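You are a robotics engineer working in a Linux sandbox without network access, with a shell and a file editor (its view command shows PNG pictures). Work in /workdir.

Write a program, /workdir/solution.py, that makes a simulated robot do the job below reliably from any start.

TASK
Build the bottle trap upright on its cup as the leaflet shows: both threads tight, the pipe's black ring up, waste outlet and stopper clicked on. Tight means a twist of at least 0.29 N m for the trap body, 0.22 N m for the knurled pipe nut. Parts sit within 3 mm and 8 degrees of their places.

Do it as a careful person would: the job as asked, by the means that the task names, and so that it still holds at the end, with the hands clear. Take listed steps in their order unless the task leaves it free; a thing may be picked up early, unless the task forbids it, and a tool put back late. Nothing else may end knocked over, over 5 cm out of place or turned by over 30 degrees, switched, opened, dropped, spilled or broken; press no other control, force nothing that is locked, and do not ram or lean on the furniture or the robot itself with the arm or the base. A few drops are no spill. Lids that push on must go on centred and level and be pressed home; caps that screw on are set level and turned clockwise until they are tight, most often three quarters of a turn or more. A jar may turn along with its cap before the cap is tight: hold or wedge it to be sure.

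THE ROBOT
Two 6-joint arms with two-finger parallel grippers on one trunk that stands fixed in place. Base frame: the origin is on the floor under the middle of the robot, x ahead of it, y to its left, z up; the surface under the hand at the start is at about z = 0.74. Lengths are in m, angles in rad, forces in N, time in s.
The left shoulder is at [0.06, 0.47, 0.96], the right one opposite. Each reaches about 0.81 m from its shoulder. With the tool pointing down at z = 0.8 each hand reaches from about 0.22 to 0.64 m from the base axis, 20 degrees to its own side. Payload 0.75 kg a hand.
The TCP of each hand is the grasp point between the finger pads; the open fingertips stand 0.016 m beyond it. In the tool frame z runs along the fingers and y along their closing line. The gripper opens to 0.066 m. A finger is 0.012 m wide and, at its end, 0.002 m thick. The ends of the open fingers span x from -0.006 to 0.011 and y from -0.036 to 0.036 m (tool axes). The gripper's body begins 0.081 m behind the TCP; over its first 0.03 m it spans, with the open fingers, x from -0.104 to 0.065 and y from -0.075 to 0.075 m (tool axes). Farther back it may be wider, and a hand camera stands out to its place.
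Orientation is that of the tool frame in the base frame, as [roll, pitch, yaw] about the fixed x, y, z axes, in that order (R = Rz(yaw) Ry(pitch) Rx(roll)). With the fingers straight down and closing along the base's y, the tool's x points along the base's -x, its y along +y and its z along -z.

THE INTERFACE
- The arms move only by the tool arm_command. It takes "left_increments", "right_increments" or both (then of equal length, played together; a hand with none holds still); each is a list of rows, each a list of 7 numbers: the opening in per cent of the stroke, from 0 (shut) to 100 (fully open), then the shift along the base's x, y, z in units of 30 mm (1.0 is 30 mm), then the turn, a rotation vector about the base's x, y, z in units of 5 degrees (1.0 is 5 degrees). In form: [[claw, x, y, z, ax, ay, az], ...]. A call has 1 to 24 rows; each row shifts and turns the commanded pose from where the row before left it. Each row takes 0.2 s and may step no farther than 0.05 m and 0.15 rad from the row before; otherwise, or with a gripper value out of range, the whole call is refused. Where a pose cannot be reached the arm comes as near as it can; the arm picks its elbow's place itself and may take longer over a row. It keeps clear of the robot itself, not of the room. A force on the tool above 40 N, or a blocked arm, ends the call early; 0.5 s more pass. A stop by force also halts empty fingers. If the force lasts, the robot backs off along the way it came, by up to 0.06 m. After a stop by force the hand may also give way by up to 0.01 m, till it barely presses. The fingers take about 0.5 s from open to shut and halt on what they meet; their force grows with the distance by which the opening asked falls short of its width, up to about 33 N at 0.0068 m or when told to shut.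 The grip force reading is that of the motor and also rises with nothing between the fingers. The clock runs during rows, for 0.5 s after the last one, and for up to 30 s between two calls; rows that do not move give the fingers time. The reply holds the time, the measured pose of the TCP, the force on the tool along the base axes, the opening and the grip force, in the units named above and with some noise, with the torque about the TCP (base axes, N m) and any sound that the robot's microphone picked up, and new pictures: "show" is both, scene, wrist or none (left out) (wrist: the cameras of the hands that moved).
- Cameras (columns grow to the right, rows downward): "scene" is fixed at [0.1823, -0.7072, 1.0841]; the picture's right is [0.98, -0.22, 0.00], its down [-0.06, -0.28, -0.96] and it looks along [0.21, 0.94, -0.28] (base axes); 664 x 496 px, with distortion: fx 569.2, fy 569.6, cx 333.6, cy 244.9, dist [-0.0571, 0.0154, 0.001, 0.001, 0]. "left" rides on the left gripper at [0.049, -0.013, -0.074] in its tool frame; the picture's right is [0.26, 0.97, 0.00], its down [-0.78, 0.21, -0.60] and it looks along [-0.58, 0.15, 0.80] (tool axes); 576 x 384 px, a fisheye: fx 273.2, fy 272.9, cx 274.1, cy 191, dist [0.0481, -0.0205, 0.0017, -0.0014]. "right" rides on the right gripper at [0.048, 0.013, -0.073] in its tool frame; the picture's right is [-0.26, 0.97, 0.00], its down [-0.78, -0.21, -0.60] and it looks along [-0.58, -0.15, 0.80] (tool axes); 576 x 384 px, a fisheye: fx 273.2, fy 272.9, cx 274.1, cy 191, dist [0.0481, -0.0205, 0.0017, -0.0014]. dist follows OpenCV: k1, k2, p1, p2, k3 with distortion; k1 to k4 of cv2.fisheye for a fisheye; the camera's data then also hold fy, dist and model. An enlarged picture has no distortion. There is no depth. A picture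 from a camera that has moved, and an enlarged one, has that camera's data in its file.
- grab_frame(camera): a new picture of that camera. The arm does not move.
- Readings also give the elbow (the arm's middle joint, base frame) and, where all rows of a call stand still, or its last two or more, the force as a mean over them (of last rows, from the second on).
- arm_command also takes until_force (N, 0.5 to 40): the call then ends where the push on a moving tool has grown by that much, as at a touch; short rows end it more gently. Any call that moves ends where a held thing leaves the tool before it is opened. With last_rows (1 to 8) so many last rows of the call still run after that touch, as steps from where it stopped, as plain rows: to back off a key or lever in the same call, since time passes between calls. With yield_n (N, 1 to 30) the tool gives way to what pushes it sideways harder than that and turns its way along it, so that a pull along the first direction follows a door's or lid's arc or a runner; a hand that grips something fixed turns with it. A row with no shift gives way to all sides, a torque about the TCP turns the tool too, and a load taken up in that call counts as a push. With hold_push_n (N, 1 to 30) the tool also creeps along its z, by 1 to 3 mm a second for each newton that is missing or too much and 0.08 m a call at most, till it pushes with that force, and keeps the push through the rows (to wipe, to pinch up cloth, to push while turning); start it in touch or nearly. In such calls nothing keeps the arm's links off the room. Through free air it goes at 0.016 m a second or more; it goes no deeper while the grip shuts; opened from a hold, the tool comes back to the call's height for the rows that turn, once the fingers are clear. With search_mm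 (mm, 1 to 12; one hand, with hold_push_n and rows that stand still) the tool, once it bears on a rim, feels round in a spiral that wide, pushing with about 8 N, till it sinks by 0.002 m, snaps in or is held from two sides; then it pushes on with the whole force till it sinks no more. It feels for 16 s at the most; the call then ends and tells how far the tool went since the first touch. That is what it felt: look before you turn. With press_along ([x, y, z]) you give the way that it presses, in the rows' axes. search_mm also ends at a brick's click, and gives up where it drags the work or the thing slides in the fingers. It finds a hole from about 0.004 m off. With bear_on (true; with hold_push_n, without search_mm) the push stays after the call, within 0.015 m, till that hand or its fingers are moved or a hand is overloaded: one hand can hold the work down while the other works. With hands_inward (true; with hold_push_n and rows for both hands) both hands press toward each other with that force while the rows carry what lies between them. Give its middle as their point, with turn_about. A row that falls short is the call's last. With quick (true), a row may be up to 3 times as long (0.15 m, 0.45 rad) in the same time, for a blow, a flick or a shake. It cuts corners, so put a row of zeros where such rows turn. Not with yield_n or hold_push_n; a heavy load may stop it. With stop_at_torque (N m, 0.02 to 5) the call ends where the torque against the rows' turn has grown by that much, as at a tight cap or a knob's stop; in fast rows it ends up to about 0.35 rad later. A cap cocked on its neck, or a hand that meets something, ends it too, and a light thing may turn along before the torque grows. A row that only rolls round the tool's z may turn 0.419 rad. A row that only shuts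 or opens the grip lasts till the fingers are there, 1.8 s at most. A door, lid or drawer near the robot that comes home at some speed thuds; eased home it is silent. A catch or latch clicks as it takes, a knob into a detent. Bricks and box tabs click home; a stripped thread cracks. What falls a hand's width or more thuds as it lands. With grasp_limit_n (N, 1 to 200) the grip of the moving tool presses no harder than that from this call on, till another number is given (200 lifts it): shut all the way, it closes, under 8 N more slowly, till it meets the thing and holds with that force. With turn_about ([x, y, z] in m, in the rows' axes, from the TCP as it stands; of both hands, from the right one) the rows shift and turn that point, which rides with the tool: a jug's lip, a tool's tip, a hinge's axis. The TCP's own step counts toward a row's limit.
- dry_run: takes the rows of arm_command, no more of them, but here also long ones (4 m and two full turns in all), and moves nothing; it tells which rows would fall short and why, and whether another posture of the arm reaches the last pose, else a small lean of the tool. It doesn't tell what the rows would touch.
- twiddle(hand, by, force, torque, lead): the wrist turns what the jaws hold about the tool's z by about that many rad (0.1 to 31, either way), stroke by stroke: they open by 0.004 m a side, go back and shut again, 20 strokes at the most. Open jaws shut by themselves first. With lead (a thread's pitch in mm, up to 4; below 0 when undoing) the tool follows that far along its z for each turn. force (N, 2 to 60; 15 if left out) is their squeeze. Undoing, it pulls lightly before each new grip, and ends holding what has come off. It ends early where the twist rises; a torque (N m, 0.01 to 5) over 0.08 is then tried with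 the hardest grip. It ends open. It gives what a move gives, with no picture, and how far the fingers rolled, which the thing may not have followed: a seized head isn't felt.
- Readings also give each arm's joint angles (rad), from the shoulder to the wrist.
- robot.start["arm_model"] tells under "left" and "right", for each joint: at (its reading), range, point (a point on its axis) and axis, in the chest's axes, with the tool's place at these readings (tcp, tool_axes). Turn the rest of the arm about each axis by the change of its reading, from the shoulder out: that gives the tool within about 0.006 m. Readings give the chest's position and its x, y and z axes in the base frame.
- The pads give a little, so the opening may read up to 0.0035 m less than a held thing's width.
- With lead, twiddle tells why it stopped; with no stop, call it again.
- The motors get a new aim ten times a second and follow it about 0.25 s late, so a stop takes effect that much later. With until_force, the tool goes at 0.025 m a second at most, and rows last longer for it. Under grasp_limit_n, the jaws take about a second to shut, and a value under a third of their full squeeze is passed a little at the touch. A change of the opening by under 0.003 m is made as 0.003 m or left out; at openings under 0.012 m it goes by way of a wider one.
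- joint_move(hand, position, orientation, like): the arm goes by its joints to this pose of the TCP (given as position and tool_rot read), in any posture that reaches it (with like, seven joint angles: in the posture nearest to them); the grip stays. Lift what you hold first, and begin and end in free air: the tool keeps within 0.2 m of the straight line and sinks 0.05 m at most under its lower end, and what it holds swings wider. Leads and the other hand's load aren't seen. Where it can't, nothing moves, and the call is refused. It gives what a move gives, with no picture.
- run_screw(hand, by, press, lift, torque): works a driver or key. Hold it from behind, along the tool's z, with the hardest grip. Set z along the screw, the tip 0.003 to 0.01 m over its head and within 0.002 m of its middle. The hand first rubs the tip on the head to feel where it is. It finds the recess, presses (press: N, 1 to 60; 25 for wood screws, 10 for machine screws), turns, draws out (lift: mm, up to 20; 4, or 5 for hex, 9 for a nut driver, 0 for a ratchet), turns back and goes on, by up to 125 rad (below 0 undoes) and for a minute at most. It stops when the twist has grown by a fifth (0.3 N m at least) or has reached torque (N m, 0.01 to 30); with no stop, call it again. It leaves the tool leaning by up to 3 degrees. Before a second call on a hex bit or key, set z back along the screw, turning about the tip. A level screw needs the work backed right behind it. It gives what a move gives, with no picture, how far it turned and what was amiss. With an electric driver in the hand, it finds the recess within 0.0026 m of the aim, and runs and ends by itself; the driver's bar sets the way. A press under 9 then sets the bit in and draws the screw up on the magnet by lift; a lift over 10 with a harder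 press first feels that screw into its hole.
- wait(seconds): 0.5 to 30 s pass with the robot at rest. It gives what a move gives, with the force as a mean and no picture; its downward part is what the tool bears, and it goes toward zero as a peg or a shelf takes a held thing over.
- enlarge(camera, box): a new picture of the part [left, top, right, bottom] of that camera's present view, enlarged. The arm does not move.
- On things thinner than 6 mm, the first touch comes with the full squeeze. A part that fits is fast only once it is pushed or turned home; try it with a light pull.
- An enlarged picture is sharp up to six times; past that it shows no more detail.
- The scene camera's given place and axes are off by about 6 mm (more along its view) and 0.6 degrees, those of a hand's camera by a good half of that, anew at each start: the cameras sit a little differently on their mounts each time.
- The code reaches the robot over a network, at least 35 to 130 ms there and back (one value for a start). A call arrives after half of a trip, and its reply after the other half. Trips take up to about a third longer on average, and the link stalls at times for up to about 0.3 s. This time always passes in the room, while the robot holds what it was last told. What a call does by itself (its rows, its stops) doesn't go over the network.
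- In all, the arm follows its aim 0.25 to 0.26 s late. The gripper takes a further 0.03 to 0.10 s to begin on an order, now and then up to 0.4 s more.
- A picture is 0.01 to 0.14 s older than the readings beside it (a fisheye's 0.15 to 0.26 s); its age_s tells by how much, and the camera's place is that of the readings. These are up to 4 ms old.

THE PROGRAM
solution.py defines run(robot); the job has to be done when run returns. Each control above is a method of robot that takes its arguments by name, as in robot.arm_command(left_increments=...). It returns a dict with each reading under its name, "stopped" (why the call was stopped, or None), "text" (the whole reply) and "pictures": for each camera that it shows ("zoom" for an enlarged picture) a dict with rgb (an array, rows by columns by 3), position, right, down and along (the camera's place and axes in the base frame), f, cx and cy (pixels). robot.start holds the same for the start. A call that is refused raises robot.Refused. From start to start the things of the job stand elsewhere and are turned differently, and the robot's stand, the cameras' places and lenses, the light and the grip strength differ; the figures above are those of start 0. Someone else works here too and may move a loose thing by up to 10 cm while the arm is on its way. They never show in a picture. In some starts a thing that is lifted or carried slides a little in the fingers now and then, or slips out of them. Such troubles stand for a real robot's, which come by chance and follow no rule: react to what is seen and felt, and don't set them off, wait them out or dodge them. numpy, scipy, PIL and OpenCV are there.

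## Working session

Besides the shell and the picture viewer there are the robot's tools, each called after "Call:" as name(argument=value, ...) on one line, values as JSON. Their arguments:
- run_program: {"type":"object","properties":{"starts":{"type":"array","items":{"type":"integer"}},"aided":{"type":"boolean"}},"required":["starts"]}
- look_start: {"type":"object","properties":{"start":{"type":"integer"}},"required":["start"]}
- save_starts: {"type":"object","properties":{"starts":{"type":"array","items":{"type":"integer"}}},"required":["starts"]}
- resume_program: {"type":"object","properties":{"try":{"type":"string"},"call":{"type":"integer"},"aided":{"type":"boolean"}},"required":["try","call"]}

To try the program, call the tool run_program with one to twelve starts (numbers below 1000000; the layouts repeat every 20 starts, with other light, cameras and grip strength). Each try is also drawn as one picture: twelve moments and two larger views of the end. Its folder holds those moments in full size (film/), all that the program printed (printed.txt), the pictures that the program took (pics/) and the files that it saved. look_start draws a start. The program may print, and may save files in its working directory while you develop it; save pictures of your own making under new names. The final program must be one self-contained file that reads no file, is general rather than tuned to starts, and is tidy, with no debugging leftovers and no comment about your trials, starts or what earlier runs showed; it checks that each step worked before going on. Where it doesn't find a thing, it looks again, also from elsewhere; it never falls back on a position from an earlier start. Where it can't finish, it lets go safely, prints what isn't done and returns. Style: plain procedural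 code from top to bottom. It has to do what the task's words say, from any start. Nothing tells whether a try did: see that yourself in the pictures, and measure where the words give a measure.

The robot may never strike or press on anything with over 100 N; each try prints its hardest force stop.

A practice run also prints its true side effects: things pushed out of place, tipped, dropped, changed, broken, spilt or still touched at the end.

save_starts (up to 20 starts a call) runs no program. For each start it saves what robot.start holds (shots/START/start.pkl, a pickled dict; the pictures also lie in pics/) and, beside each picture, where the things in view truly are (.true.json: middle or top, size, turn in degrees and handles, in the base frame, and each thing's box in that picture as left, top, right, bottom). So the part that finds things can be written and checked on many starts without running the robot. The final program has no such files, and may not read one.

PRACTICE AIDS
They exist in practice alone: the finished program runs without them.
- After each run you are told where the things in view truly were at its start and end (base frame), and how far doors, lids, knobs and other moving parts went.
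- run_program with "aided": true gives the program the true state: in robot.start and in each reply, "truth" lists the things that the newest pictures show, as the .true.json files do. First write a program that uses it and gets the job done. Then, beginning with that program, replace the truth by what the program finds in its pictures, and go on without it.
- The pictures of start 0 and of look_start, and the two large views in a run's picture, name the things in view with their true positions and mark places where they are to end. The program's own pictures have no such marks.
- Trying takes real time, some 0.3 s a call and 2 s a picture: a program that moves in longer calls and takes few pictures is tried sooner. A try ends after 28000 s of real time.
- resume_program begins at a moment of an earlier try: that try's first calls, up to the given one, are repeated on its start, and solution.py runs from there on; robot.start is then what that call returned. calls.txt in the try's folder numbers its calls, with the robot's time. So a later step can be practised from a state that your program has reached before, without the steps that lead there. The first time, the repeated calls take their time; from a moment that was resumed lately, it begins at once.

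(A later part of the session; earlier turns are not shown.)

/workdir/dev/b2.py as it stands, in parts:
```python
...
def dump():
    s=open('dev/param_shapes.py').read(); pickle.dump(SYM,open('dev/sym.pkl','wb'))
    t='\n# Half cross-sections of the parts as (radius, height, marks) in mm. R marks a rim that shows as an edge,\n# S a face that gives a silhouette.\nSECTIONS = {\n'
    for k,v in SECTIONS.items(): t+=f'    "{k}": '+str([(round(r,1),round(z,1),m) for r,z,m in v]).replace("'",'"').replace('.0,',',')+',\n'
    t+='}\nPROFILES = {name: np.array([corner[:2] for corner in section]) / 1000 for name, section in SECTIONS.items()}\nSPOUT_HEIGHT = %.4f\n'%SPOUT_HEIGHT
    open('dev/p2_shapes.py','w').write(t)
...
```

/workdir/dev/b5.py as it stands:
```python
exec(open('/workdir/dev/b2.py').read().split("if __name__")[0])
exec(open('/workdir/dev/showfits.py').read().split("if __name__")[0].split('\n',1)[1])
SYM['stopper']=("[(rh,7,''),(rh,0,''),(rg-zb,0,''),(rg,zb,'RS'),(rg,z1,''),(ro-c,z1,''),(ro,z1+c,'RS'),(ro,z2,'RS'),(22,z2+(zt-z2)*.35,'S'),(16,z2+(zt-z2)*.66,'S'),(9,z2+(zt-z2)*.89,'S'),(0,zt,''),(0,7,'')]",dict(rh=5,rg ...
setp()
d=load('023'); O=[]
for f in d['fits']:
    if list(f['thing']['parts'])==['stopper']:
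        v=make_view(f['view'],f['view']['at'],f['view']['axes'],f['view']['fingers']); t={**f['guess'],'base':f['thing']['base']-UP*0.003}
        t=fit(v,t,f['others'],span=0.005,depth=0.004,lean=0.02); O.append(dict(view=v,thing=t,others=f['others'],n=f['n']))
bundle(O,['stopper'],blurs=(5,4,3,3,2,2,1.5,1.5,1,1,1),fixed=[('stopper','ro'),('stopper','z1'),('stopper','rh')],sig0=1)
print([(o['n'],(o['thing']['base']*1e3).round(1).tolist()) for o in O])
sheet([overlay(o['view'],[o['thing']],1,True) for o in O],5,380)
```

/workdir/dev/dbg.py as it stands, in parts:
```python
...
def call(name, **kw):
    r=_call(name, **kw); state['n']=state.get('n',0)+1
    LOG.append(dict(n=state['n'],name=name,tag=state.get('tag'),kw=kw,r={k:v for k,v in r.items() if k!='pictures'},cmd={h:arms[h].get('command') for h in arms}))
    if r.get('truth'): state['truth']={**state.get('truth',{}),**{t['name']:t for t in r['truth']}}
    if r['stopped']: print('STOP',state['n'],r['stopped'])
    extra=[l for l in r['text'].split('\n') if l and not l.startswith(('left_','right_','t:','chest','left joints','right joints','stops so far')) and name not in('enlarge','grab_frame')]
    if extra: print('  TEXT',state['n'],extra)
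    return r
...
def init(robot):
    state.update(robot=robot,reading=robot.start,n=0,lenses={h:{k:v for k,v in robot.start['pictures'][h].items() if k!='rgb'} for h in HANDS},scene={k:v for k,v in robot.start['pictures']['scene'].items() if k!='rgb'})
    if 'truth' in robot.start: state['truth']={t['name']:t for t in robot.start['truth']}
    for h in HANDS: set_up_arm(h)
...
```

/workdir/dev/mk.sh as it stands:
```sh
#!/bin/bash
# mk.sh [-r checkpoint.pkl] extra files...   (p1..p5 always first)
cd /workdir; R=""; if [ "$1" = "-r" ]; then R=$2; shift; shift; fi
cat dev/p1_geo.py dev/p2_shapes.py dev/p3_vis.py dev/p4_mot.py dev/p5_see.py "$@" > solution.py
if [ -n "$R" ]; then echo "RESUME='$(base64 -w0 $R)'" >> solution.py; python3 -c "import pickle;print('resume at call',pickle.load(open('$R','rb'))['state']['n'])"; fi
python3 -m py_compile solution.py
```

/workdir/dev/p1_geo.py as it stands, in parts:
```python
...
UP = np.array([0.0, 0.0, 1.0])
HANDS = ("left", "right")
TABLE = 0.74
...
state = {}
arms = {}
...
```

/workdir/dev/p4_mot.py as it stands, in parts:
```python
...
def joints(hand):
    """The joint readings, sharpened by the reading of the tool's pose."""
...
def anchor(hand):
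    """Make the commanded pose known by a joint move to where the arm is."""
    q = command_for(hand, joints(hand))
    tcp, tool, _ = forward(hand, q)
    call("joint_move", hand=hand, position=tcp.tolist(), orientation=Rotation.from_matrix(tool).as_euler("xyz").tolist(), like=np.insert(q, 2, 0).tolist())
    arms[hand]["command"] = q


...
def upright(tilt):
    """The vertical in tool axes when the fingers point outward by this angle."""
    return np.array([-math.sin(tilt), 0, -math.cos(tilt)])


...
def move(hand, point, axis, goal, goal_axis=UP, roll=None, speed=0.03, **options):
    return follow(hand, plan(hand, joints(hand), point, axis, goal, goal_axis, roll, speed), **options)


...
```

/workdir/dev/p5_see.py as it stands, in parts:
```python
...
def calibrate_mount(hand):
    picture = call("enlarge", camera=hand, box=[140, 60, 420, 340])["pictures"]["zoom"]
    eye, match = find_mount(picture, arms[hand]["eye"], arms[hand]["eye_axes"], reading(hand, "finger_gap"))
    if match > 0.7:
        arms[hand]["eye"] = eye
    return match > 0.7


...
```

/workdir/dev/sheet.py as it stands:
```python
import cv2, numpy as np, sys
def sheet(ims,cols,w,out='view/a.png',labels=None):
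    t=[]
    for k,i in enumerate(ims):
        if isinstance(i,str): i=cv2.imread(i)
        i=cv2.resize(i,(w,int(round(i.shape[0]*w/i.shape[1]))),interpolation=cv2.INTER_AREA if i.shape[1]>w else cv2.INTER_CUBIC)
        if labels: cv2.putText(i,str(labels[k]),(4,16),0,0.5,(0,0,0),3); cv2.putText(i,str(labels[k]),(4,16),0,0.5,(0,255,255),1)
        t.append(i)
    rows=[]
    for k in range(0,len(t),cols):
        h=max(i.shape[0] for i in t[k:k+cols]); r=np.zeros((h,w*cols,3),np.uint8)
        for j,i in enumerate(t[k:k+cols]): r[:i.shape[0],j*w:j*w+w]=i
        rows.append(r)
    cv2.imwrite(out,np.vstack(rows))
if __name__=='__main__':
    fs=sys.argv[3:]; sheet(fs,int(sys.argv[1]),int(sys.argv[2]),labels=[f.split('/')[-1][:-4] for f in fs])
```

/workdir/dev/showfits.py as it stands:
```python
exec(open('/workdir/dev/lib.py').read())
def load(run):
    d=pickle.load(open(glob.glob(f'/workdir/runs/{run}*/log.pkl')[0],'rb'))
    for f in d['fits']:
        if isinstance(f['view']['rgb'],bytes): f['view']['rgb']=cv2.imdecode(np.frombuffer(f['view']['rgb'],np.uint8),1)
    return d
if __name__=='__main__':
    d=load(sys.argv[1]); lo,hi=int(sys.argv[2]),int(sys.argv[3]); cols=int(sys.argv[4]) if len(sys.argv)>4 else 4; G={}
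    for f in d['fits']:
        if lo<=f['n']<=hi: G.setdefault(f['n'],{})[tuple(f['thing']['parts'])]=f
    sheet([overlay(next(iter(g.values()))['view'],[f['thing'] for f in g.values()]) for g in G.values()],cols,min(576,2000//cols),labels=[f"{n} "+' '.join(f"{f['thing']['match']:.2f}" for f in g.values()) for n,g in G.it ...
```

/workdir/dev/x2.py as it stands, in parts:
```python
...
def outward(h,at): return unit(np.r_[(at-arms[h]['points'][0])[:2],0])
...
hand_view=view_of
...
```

View /workdir/view/a.png

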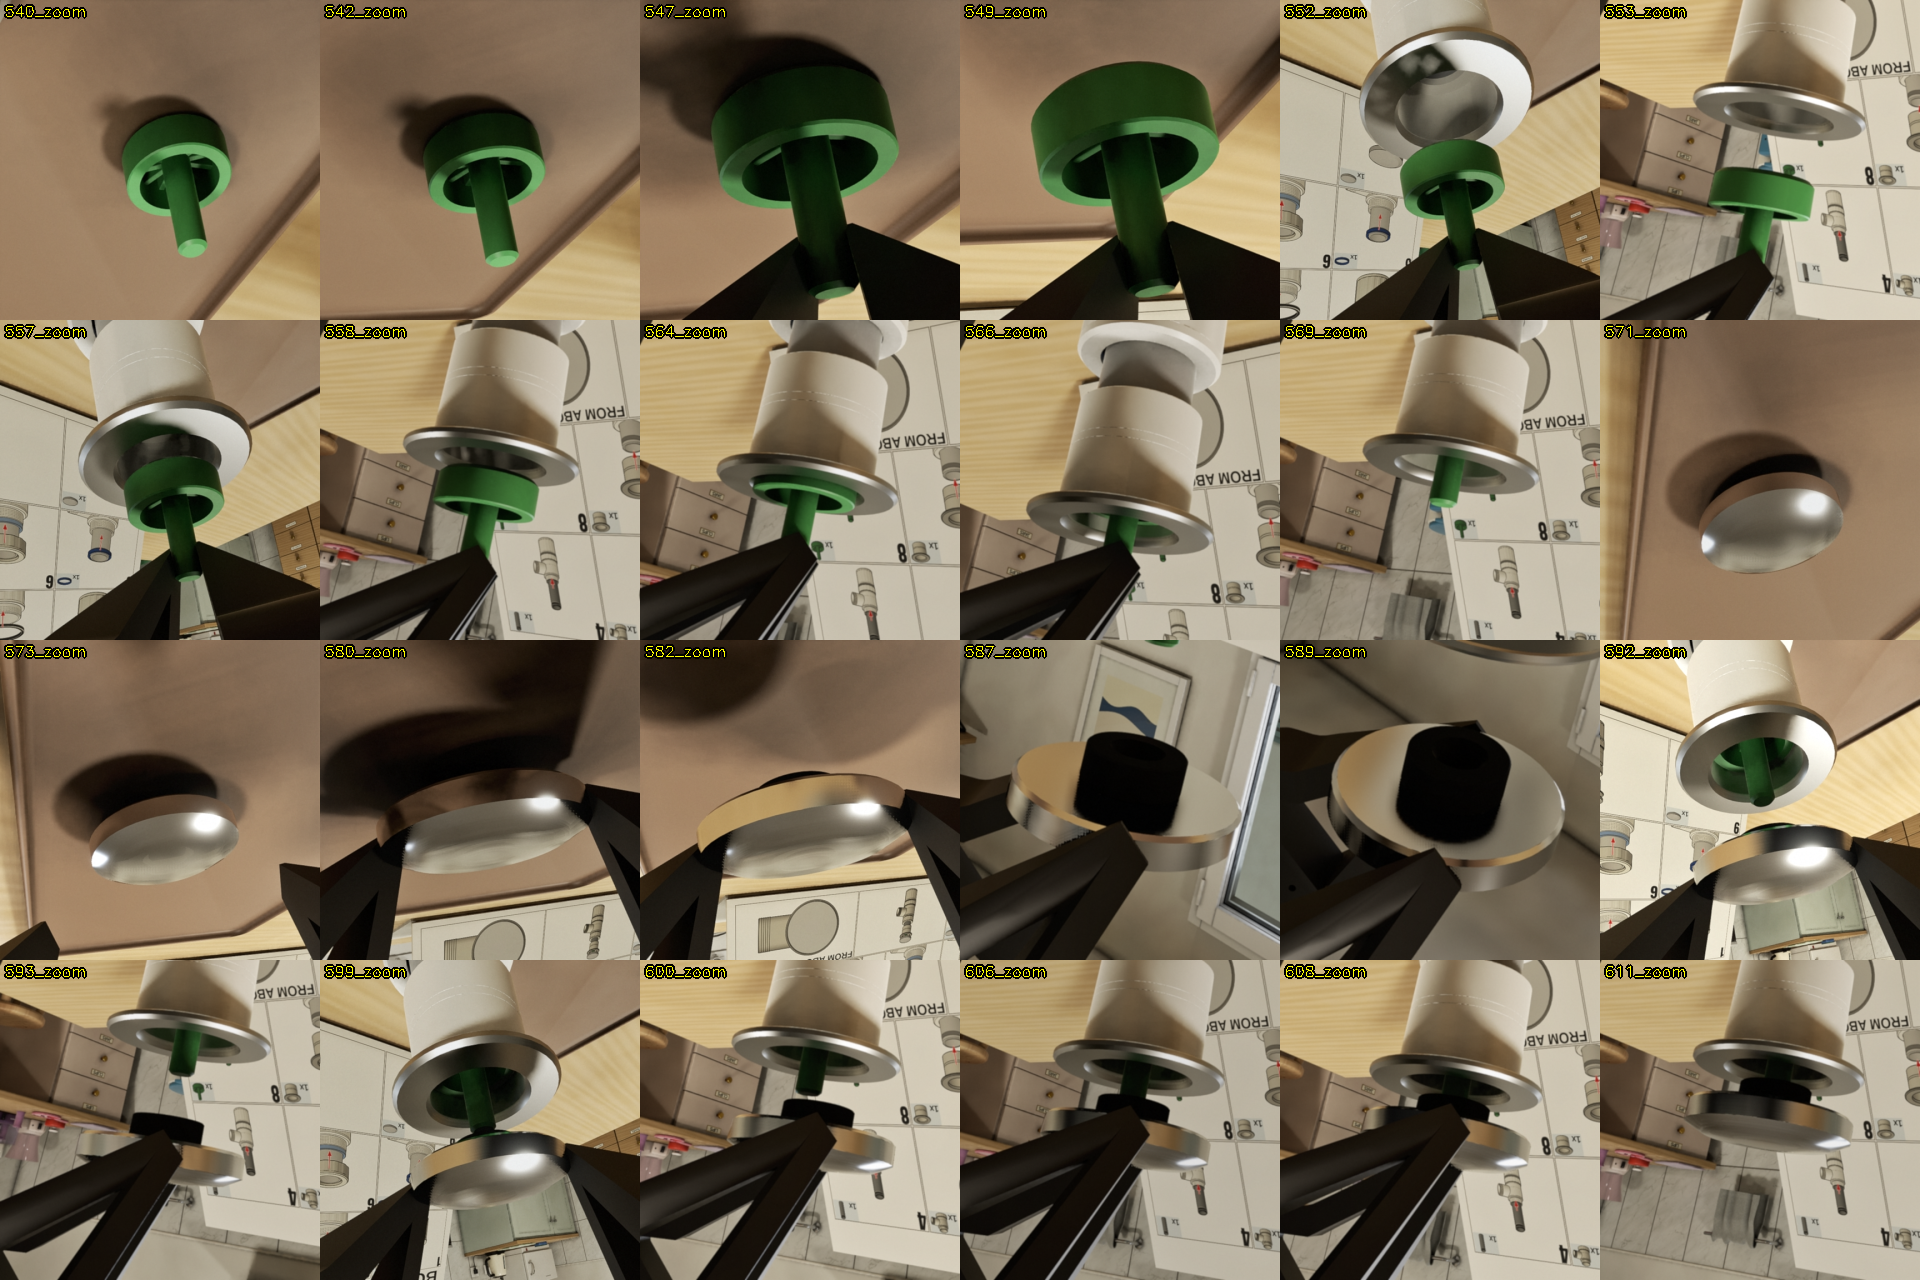

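```bash
cd /workdir; cat > dev/m1.py <<'EOF'
import pickle,glob,sys,numpy as np
np.set_printoptions(precision=1,suppress=True,linewidth=200,formatter={'float':lambda x:f'{x:6.1f}'})
d=pickle.load(open(glob.glob(f'/workdir/runs/{sys.argv[1]}*/log.pkl')[0],'rb'))
for m in d['moves']:
    if m['hand'][0]==sys.argv[2]:
        p=m['path']; print(m['n'],len(p),'dq',(p[-1]-m['begin'])[:5]*1e3,'miss',(m['now']-p[-1])[:5]*1e3,'mm',m['err']*1e3,'q2,q4 %.2f %.2f'%(p[-1][2],p[-1][4]),'lag',m['lag'][[1,2,7,8]]*1e3)
EOF
python3 dev/m1.py 023 r
```

```text
473 11 dq [-171.6 -295.3  768.9   -5.7 -497.9] miss [   2.4   -1.6   -9.4  -13.7   11.6] mm [   0.5    2.5    2.0] q2,q4 2.41 -0.14 lag [  14.1    9.6   12.9    4.8]
475 5 dq [   3.5  271.8 -167.1   13.5 -104.6] miss [   1.7   -0.7   10.3   20.5    1.7] mm [  -2.8   -3.3   -3.0] q2,q4 2.23 -0.23 lag [  12.8    1.6   12.8    5.2]
477 8 dq [  -0.2  171.7 -158.9    2.2  -23.6] miss [   0.7    4.8   -4.1    6.4    0.9] mm [   0.4    0.5   -1.4] q2,q4 2.08 -0.26 lag [  12.2    7.2   12.4    9.5]
478 2 dq [   0.2   -4.8    4.1    1.4   -0.9] miss [  -0.7    1.4    3.0  -10.4   -1.5] mm [  -1.0   -0.8   -1.4] q2,q4 2.08 -0.26 lag [  14.8    5.0   12.0    9.1]
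479 2 dq [   0.2   -1.4   -3.0    5.4    1.6] miss [   0.0   -1.1    1.8   -7.4   -2.4] mm [  -0.4    0.1    0.4] q2,q4 2.08 -0.26 lag [  15.5    6.3   12.4    8.5]
482 4 dq [  -0.8  -88.1    2.5   -1.1   91.3] miss [   0.8   -0.3    5.7   41.9  -12.5] mm [   0.6   -1.2    0.1] q2,q4 2.09 -0.17 lag [  15.1    6.8   12.3    8.6]
484 11 dq [ -12.9 -396.6 -178.1  -11.0  571.6] miss [  -4.5   -1.1   -1.8   -6.3    4.3] mm [   1.8   -2.0    0.7] q2,q4 1.91 0.39 lag [  15.2    9.1   12.1    8.2]
485 15 dq [ 171.6  737.8 -1162.8    1.2  424.0] miss [  -2.1    1.9    4.1   -6.0    0.3] mm [   1.6   -1.7   -3.2] q2,q4 0.75 0.82 lag [  14.3    7.8   12.0    8.1]
488 4 dq [   5.8   -2.5   58.2   -2.4  -64.3] miss [   0.6   -7.6    0.2   -2.0    2.6] mm [  -0.5   -0.4    4.8] q2,q4 0.81 0.75 lag [  15.5   11.0   11.7    8.3]
489 2 dq [  -0.4    7.6   -0.2    0.9   -2.7] miss [   0.3   -6.5   16.4   -0.6  -20.3] mm [   0.1    0.2    0.2] q2,q4 0.81 0.75 lag [  12.8   11.5    9.6    8.4]
492 2 dq [   0.1    5.3  -13.6   -0.5   18.2] miss [   0.1    1.9    1.9   -2.7   -1.5] mm [   0.2   -0.2   -2.0] q2,q4 0.82 0.75 lag [  10.9   18.8    9.1    7.0]
493 2 dq [   0.4   -2.0   -1.8    0.3    1.4] miss [  -0.3    2.0   -3.0    2.9   -0.6] mm [   0.2    0.6   -0.0] q2,q4 0.82 0.75 lag [  11.8   18.6    8.9    7.6]
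494 2 dq [   0.3   -2.1    3.0   -3.2    0.6] miss [  -0.5    1.8    4.9    2.7   -1.5] mm [  -0.3   -0.4   -3.2] q2,q4 0.82 0.75 lag [  12.1   17.8    8.9    7.5]
495 2 dq [   0.5   -1.8   -4.9   -2.8    1.5] miss [  -0.4    1.3   -2.6    0.9    3.5] mm [   0.1   -0.2   -0.2] q2,q4 0.82 0.75 lag [  11.5   19.1    8.8    7.2]
496 5 dq [   0.6    1.5   30.9   -0.6  -34.5] miss [  -0.7   -1.1    9.3    4.0   -7.7] mm [  -0.2   -0.4   -2.3] q2,q4 0.84 0.72 lag [  11.7   18.5    8.8    7.1]
498 5 dq [   0.5    6.4   20.9   -1.4  -27.8] miss [  -0.5    4.4   -7.1    2.2   -0.1] mm [   0.7    0.9    0.1] q2,q4 0.87 0.68 lag [  11.7   18.5    8.8    7.1]
501 11 dq [  -3.5 -344.6  370.2    0.1  -25.6] miss [   1.0    7.9   -9.2    1.7    0.7] mm [   0.4    2.2   -1.0] q2,q4 1.23 0.66 lag [  11.7   18.5    8.8    7.1]
503 20 dq [-261.7 -510.2 1512.5  -40.1 -986.6] miss [  -4.4   -3.3   -2.0  -14.2   -0.9] mm [   1.3    0.5    1.7] q2,q4 2.74 -0.32 lag [  15.9   12.3    9.3    8.2]
505 5 dq [   8.3  319.4 -168.0   14.0 -145.3] miss [  -0.7   10.6   -5.4   10.0   -9.9] mm [   2.3    0.4   -1.3] q2,q4 2.57 -0.47 lag [  12.1   10.5    9.7    8.5]
507 8 dq [   5.8  182.0 -141.8   11.0  -35.4] miss [   4.5   -9.5    2.9    2.9    6.9] mm [  -1.4    0.9    2.3] q2,q4 2.42 -0.52 lag [  21.1    7.4    9.1    6.8]
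508 2 dq [  -5.5    9.5   -2.9   -6.6   -6.9] miss [  -0.2   -5.1   -1.1   -3.6    5.7] mm [   0.3    0.7    1.5] q2,q4 2.42 -0.52 lag [  14.5    9.0    9.4    7.0]
509 2 dq [  -4.1    5.1    1.1  -13.3   -5.7] miss [   2.5   -2.0   -1.1   16.9    4.0] mm [   0.6   -0.3    0.5] q2,q4 2.42 -0.52 lag [  12.2    8.6    9.5    6.9]
510 2 dq [   3.8    2.0    1.0    8.1   -4.1] miss [   4.3    1.7   -0.2    4.3    0.5] mm [  -1.1    0.8   -0.7] q2,q4 2.42 -0.52 lag [  11.5    8.3    9.5    6.9]
511 2 dq [  -5.7   -1.7    0.3   -9.6   -0.5] miss [   1.8    1.0   -0.6    6.0    7.2] mm [  -0.8   -0.5   -1.3] q2,q4 2.42 -0.52 lag [  12.0    7.9    9.5    6.9]
514 4 dq [  -4.2 -115.5   17.9  -17.1   90.4] miss [   4.2    3.9   -4.7   22.1    7.7] mm [   0.3    0.1   -1.5] q2,q4 2.44 -0.42 lag [  12.0    7.9    9.5    6.9]
516 11 dq [  -7.7 -565.3 -185.3   -9.0  743.2] miss [  -1.4   -1.4    3.0  -26.2   -0.0] mm [   0.8   -2.2   -0.7] q2,q4 2.25 0.33 lag [  14.1    5.6   11.4    7.6]
517 18 dq [ 269.3 1015.9 -1535.4    7.7  517.8] miss [   1.7    5.9    3.8    3.2   -4.4] mm [  -1.2    1.2   -5.2] q2,q4 0.71 0.85 lag [  12.9    8.1   11.4    7.9]
523 2 dq [  -2.1  -11.1   53.2   -4.5  -46.1] miss [   0.7   -6.2   13.3    0.5   -3.1] mm [  -1.4   -1.0   -1.1] q2,q4 0.77 0.80 lag [  16.3   11.0   10.7    8.0]
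526 4 dq [  -1.0   24.4   -4.1    3.8  -28.7] miss [  -2.3    0.4    0.6    5.8    4.8] mm [   0.2   -1.1   -1.2] q2,q4 0.78 0.77 lag [  14.0   18.4   10.2    5.8]
527 2 dq [   1.1   -0.4   -0.6   -0.1   -4.8] miss [  -1.3    1.0   -5.1    0.1   -1.9] mm [   1.3    0.3    1.8] q2,q4 0.78 0.77 lag [  14.4   17.6   10.6    7.8]
528 2 dq [   1.3   -1.0    5.1    0.1    1.9] miss [  -1.1    1.3    4.1   -0.9    3.4] mm [   0.2   -1.4   -3.2] q2,q4 0.78 0.77 lag [  14.1   18.3   10.6    7.7]
529 2 dq [   1.3   -1.3   -4.1    0.2   -3.4] miss [  -1.3   -4.7    6.4   -0.4   -3.5] mm [   0.5   -1.0    1.0] q2,q4 0.78 0.77 lag [  13.6   19.4   10.0    6.2]
530 2 dq [   1.3    4.7   -6.4    0.3    3.5] miss [  -1.2    1.8   -2.8   -2.0    1.2] mm [   1.1   -0.4   -0.2] q2,q4 0.78 0.77 lag [  12.3   21.8    9.8    6.0]
533 2 dq [   2.5  -30.3   56.6    2.0  -32.6] miss [  -2.4   15.2  -28.8   -1.6   17.2] mm [   2.8    0.8   -0.4] q2,q4 0.83 0.74 lag [  12.8   21.0    9.7    5.9]
534 2 dq [   2.4  -15.2   28.8    1.5  -17.2] miss [  -0.5   -0.0   -7.0   -5.0    4.3] mm [   1.1   -0.2    2.5] q2,q4 0.83 0.74 lag [  17.8   11.5    9.9    4.7]
535 2 dq [   0.9    0.0    7.0    3.0   -4.4] miss [  -0.8   -0.7   -3.7   -0.3   -3.4] mm [   1.0    0.5    2.6] q2,q4 0.83 0.74 lag [  16.9   11.7    9.9    5.2]
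536 2 dq [   0.8    0.7    3.7   -0.1    3.4] miss [  -0.7   -0.8   -2.9    0.1   -3.7] mm [   0.9    0.5    2.4] q2,q4 0.83 0.74 lag [  17.5   10.9   10.0    5.5]
537 5 dq [   0.7    3.4   25.0   -0.1  -20.9] miss [  -0.5   -2.2    2.4    3.0   -9.5] mm [   0.5    0.8    1.9] q2,q4 0.85 0.71 lag [  17.5   10.9   10.0    5.5]
539 4 dq [   0.2    4.3   10.5   -1.1   -5.4] miss [  -0.2   -4.2    7.6    1.0  -15.8] mm [   0.5    0.8    1.8] q2,q4 0.86 0.70 lag [  17.5   10.9   10.0    5.5]
542 12 dq [  -0.5 -343.1  366.5    0.0  -23.4] miss [  -0.5   -5.7    7.5    9.0  -11.1] mm [  -0.7    0.3    1.9] q2,q4 1.24 0.66 lag [  17.5   10.9   10.0    5.5]
```

```bash
cd /workdir; sed -i "1s/.*/exec(open('\/workdir\/dev\/b2.py').read().split('\\\\nif __name__')[0])/" dev/b5.py; python3 dev/b5.py
cat > dev/s1.py <<'EOF'
import json,glob,numpy as np,cv2,sys
sys.path.insert(0,'/workdir/dev'); from sheet import sheet
R=np.array([0.06,-0.47]);L=np.array([0.06,0.47]); ims=[]
for s in range(20):
    T={}
    for f in glob.glob(f'/workdir/shots/{s}/pics/*.true.json'):
        j=json.load(open(f)); 
        for t in (j if isinstance(j,list) else j.get('things',j.get('truth'))): T[t['name']]=t
    X,Y=np.meshgrid(np.arange(0.2,0.7,0.002),np.arange(-0.3,0.5,0.002),indexing='ij'); P=np.stack([X,Y],-1)
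    def box(t):
        a=np.radians(t['yaw']); u=np.array([np.cos(a),np.sin(a)]); v=np.array([-u[1],u[0]]); d=P-t['centre'][:2]
        return np.hypot(np.maximum(abs(d@u)-t['size'][0]/2,0),np.maximum(abs(d@v)-t['size'][1]/2,0))
    tr=np.minimum(box(T['brown waste tray']),box(T['brown trap tray'])); dr=np.linalg.norm(P-R,axis=-1); dl=np.linalg.norm(P-L,axis=-1)
    out=(P-R)/dr[...,None]; clear=np.ones(X.shape)
    for n,r,hh in (('knurled pipe nut',.025,.025),('hair sieve',.016,.039),('inlet pipe',.016,.105),('waste outlet',.029,.045),('mushroom stopper',.027,.024)):
        d=np.array(T[n]['centre'][:2])-P; b=-(d*out).sum(-1); l=out[...,0]*d[...,1]-out[...,1]*d[...,0]
        if hh>0.06: c=np.hypot(np.maximum(np.maximum(b-0.2,-b),0),np.maximum(abs(l)-np.where(b<0.13,0.08,0.04),0))-r
        else: c=np.hypot(np.maximum(np.maximum(b-0.115,-b),0),np.maximum(abs(l)-np.where(b<0.04,0.055,0.03),0))-r
        clear=np.minimum(clear,c)
    c=np.array(T['trap cup']['centre'][:2]); i=(np.linalg.norm(P-c,axis=-1)).argmin()
    line=f"{s:2d} cup {c} dr {dr.flat[i]:.3f} dl {dl.flat[i]:.3f} tray {tr.flat[i]:.3f} clear {clear.flat[i]:.3f} leaflet {box(T['bottle trap leaflet']).flat[i]:.3f}"
    for xm in (0.33,0.36):
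        ok=(tr>0.038)&(dl<0.52)&(X>=xm)&(clear>0.015); k=np.where(ok,dr,9).argmin(); line+=f" | best {P.reshape(-1,2)[k].round(3)} dr {dr.flat[k]:.3f} dl {dl.flat[k]:.3f}"
    print(line)
EOF
python3 dev/s1.py
```

```text
stopper {'rh': 5, 'rg': 11.87, 'zb': 0.5, 'c': 0.2, 'z1': 8, 'ro': 27, 'z2': 14.25, 'zt': 19.05}
  match [0.85 0.84 0.77 0.75 0.72 0.9  0.76 0.7  0.75 0.74]
[(504, [368.1, -201.0, 745.6]), (506, [368.8, -200.2, 745.7]), (513, [368.1, -200.2, 745.6]), (515, [368.7, -200.4, 773.9]), (519, [448.0, 117.0, 970.5]), (521, [448.4, 116.6, 970.9]), (524, [448.5, 113.8, 961.7]), (525, [449.3, 113.9, 961.0]), (531, [452.6, 117.7, 950.3]), (532, [454.3, 117.8, 949.4])]
 0 cup [0.449 0.11 ] dr 0.698 dl 0.529 tray 0.090 clear 0.086 leaflet 0.194 | best [0.33  0.026] dr 0.565 dl 0.520 | best [0.36  0.046] dr 0.597 dl 0.519
 1 cup [0.39  0.247] dr 0.788 dl 0.399 tray 0.106 clear 0.065 leaflet 0.196 | best [0.368 0.188] dr 0.727 dl 0.418 | best [0.368 0.188] dr 0.727 dl 0.418
 2 cup [0.438 0.161] dr 0.735 dl 0.489 tray 0.097 clear 0.078 leaflet 0.151 | best [0.33  0.096] dr 0.627 dl 0.461 | best [0.36  0.112] dr 0.655 dl 0.467
 3 cup [0.379 0.116] dr 0.667 dl 0.476 tray 0.117 clear 0.048 leaflet 0.179 | best [0.342 0.094] dr 0.631 dl 0.470 | best [0.38  0.074] dr 0.631 dl 0.509Traceback (most recent call last):
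  File "/workdir/dev/s1.py", line 13, in <module>
    tr=np.minimum(box(T['brown waste tray']),box(T['brown trap tray'])); dr=np.linalg.norm(P-R,axis=-1); dl=np.linalg.norm(P-L,axis=-1)
                                                 ~^^^^^^^^^^^^^^^^^^^
KeyError: 'brown trap tray'
```

View /workdir/view/a.png

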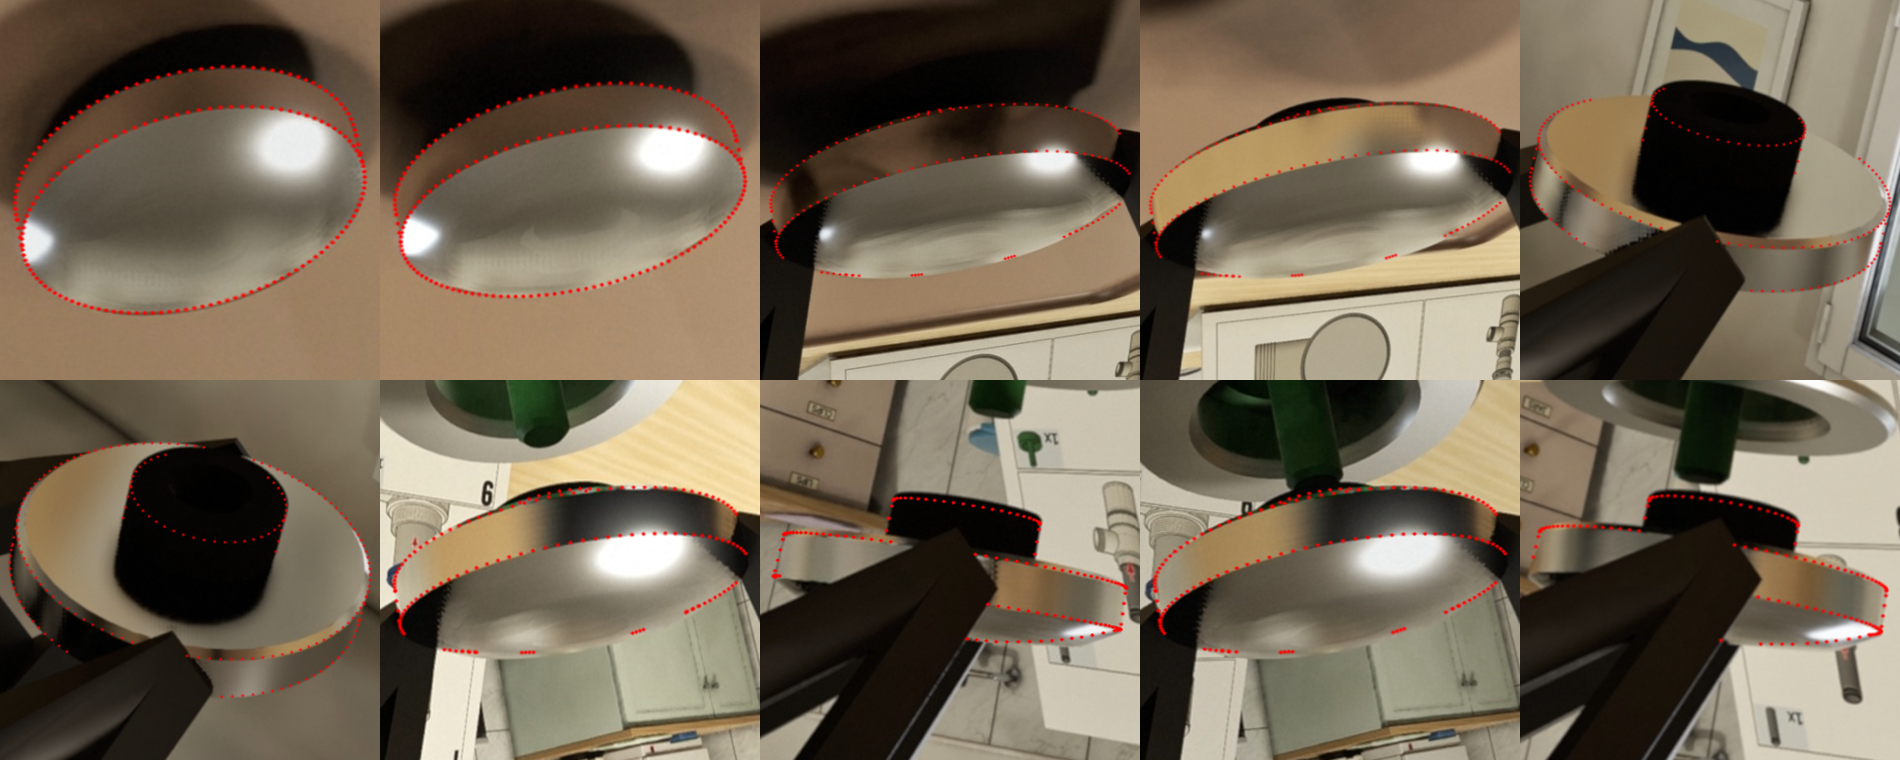

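```bash
cd /workdir; python3 - <<'EOF'
import re
s=open('dev/p2_shapes.py').read()
s=re.sub(r'    "stopper": .*\n','    "stopper": [(0, 8, ""), (5, 8, ""), (5, 0, ""), (11.4, 0, ""), (11.9, 0.5, "RS"), (11.9, 8, ""), (26.7, 8, ""), (27, 8.3, "RS"), (27, 14.2, "RS"), (22, 15.9, "S"), (16, 17.4, "S"), (9, 18.5, "S"), (0, 19, "")],\n',s)
open('dev/p2_shapes.py','w').write(s)
EOF
sed -i "s/tr=np.minimum(box(T\['brown waste tray'\]),box(T\['brown trap tray'\]))/tr=np.minimum(box(T['brown waste tray']),box(T.get('brown trap tray',T['brown waste tray'])))/; s/        d=np.array(T\[n\]/        if n not in T: print('   missing',n); continue\n        d=np.array(T[n]/" dev/s1.py; python3 dev/s1.py; python3 -c "
import pickle,numpy as np
d=pickle.load(open('/workdir/shots/0/start.pkl','rb')); print(np.round(d['arm_model']['right']['range'],2))"
```

```text
 0 cup [0.449 0.11 ] dr 0.698 dl 0.529 tray 0.090 clear 0.086 leaflet 0.194 | best [0.33  0.026] dr 0.565 dl 0.520 | best [0.36  0.046] dr 0.597 dl 0.519
 1 cup [0.39  0.247] dr 0.788 dl 0.399 tray 0.106 clear 0.065 leaflet 0.196 | best [0.368 0.188] dr 0.727 dl 0.418 | best [0.368 0.188] dr 0.727 dl 0.418
 2 cup [0.438 0.161] dr 0.735 dl 0.489 tray 0.097 clear 0.078 leaflet 0.151 | best [0.33  0.096] dr 0.627 dl 0.461 | best [0.36  0.112] dr 0.655 dl 0.467
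 3 cup [0.379 0.116] dr 0.667 dl 0.476 tray 0.117 clear 0.048 leaflet 0.179 | best [0.342 0.094] dr 0.631 dl 0.470 | best [0.38  0.074] dr 0.631 dl 0.509
[[-3.05  3.05]
 [-1.82  1.22]
 [ 0.    0.  ]
 [ 0.03  3.11]
 [-3.05  3.05]
 [-1.83  2.2 ]
 [-3.05  3.05]]Traceback (most recent call last):
  File "/workdir/dev/s1.py", line 22, in <module>
    line=f"{s:2d} cup {c} dr {dr.flat[i]:.3f} dl {dl.flat[i]:.3f} tray {tr.flat[i]:.3f} clear {clear.flat[i]:.3f} leaflet {box(T['bottle trap leaflet']).flat[i]:.3f}"
                                                                                                                               ~^^^^^^^^^^^^^^^^^^^^^^^
KeyError: 'bottle trap leaflet'
```

```bash
cd /workdir; sed -i "s/box(T\['bottle trap leaflet'\])/box(T.get('bottle trap leaflet',T['trap cup']))/" dev/s1.py; python3 dev/s1.py; python3 dev/sheet.py 5 400 $(for s in 1 4 5 6 7 8 9 10 11 12 13 14 15 16 17 18 19; do ls shots/$s/pics/*left.png; done)
```

```text
 0 cup [0.449 0.11 ] dr 0.698 dl 0.529 tray 0.090 clear 0.086 leaflet 0.194 | best [0.33  0.026] dr 0.565 dl 0.520 | best [0.36  0.046] dr 0.597 dl 0.519
 1 cup [0.39  0.247] dr 0.788 dl 0.399 tray 0.106 clear 0.065 leaflet 0.196 | best [0.368 0.188] dr 0.727 dl 0.418 | best [0.368 0.188] dr 0.727 dl 0.418
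 2 cup [0.438 0.161] dr 0.735 dl 0.489 tray 0.097 clear 0.078 leaflet 0.151 | best [0.33  0.096] dr 0.627 dl 0.461 | best [0.36  0.112] dr 0.655 dl 0.467
 3 cup [0.379 0.116] dr 0.667 dl 0.476 tray 0.117 clear 0.048 leaflet 0.179 | best [0.342 0.094] dr 0.631 dl 0.470 | best [0.38  0.074] dr 0.631 dl 0.509
 4 cup [0.471 0.198] dr 0.784 dl 0.492 tray 0.162 clear 0.076 leaflet 0.000 | best [0.33  0.142] dr 0.669 dl 0.425 | best [0.364 0.136] dr 0.678 dl 0.452
 5 cup [0.413 0.019] dr 0.602 dl 0.573 tray 0.109 clear 0.035 leaflet 0.140 | best [0.33  0.026] dr 0.565 dl 0.520 | best [0.36  0.046] dr 0.597 dl 0.519
 6 cup [0.371 0.116] dr 0.663 dl 0.471 tray 0.094 clear 0.112 leaflet 0.211 | best [0.33  0.026] dr 0.565 dl 0.520 | best [0.36  0.046] dr 0.597 dl 0.519
 7 cup [0.458 0.254] dr 0.826 dl 0.453 tray 0.098 clear 0.077 leaflet 0.133 | best [0.33  0.178] dr 0.702 dl 0.398 | best [0.36  0.182] dr 0.718 dl 0.416
 8 cup [0.449 0.159] dr 0.738 dl 0.498 tray 0.100 clear 0.032 leaflet 0.189 | best [0.33  0.116] dr 0.645 dl 0.445 | best [0.36  0.132] dr 0.673 dl 0.452
 9 cup [0.455 0.123] dr 0.711 dl 0.526 tray 0.136 clear 0.061 leaflet 0.000 | best [0.33  0.086] dr 0.618 dl 0.469 | best [0.36  0.104] dr 0.648 dl 0.473
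10 cup [0.416 0.237] dr 0.791 dl 0.426 tray 0.131 clear 0.068 leaflet 0.000 | best [0.33  0.176] dr 0.700 dl 0.399 | best [0.36  0.194] dr 0.729 dl 0.408
11 cup [0.405 0.213] dr 0.764 dl 0.430 tray 0.104 clear 0.024 leaflet 0.177 | best [0.412 0.196] dr 0.753 dl 0.446 | best [0.412 0.196] dr 0.753 dl 0.446
12 cup [0.43  0.139] dr 0.712 dl 0.497 tray 0.124 clear 0.071 leaflet 0.158 | best [0.33 0.1 ] dr 0.631 dl 0.458 | best [0.36  0.108] dr 0.651 dl 0.470
13 cup [0.506 0.132] dr 0.749 dl 0.560 tray 0.120 clear 0.036 leaflet 0.000 | best [0.33  0.026] dr 0.565 dl 0.520 | best [0.36  0.048] dr 0.599 dl 0.518
14 cup [0.417 0.163] dr 0.725 dl 0.471 tray 0.118 clear 0.046 leaflet 0.163 | best [0.336 0.132] dr 0.662 dl 0.436 | best [0.36  0.122] dr 0.664 dl 0.459
15 cup [0.377 0.116] dr 0.666 dl 0.475 tray 0.113 clear 0.037 leaflet 0.223 | best [0.332 0.112] dr 0.642 dl 0.450 | best [0.39  0.082] dr 0.643 dl 0.509
16 cup [0.416 0.066] dr 0.643 dl 0.538 tray 0.106 clear 0.020 leaflet 0.152 | best [0.332 0.032] dr 0.571 dl 0.516 | best [0.36  0.046] dr 0.597 dl 0.519
17 cup [0.443 0.186] dr 0.759 dl 0.476 tray 0.125 clear 0.043 leaflet 0.000 | best [0.33  0.156] dr 0.682 dl 0.414 | best [0.36  0.158] dr 0.696 dl 0.433
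18 cup [0.423 0.117] dr 0.689 dl 0.506 tray 0.122 clear 0.045 leaflet 0.174 | best [0.37  0.086] dr 0.637 dl 0.494 | best [0.37  0.086] dr 0.637 dl 0.494
19 cup [0.421 0.113] dr 0.684 dl 0.508 tray 0.104 clear 0.107 leaflet 0.000 | best [0.33  0.034] dr 0.572 dl 0.513 | best [0.36  0.046] dr 0.597 dl 0.519
```

View /workdir/view/a.png

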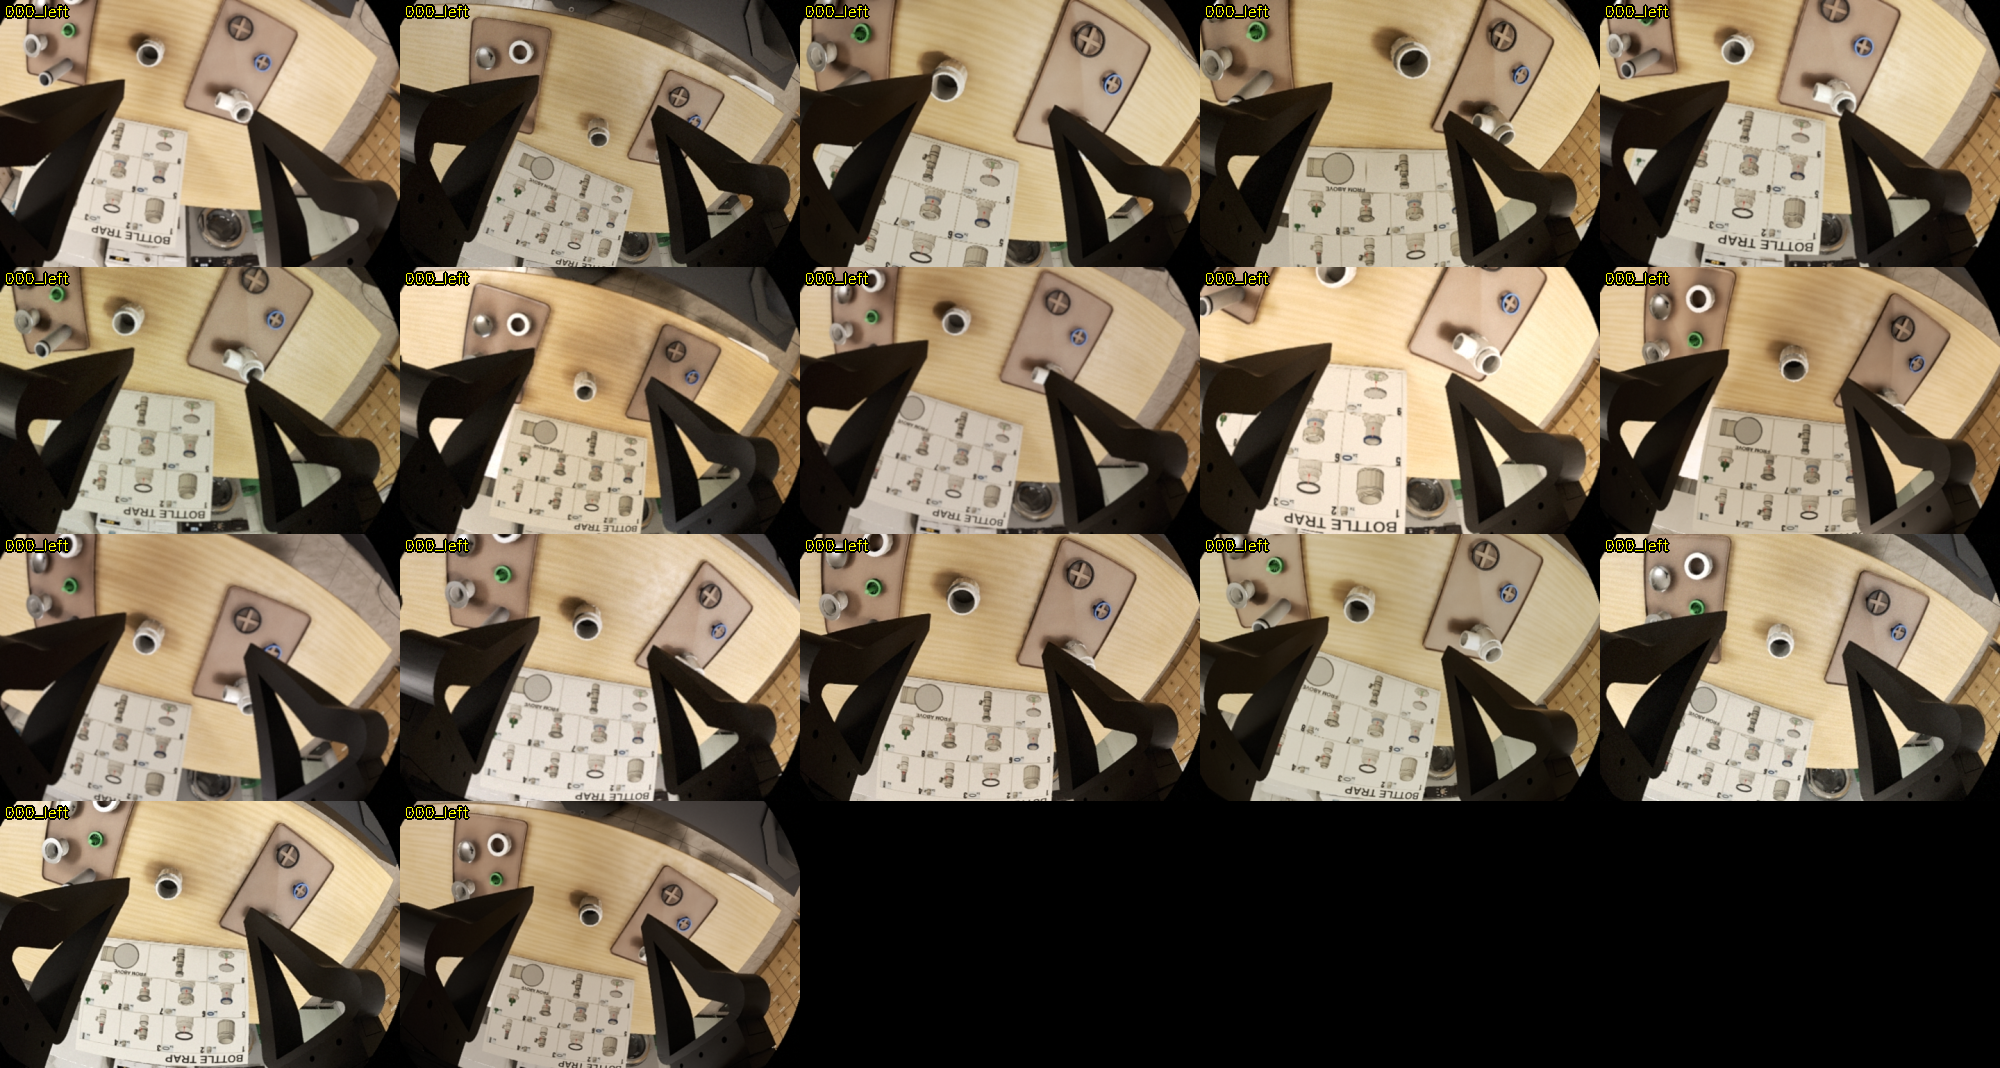

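```bash
cd /workdir
cat > dev/e21.py <<'EOF'
def main(robot):
    init(robot); out=[]
    for h in HANDS: anchor(h); print(h,calibrate_mount(h),arms[h]['eye']*1e3)
    for h,spots in (('right',((0.47,-0.02),(0.36,-0.02),(0.40,-0.16))),('left',((0.40,0.12),(0.34,0.33),(0.48,0.38)))):
        for x,y in spots:
            s=np.array([x,y,TABLE]); move(h,O,upright(0.3),s-outward(h,s)*0.11+UP*0.26,roll=0,speed=0.04)
            r=call('grab_frame',camera=h); v=hand_view(h,r['pictures'][h]); out.append(dict(hand=h,spot=s,view={k:w for k,w in v.items() if k!='smooth'},truth=state['truth'],q=joints(h)))
    pickle.dump(out,open('survey.pkl','wb'))
EOF
dev/mk.sh dev/dbg.py dev/x1.py dev/x2.py dev/e21.py
```

```text
(no output)
```

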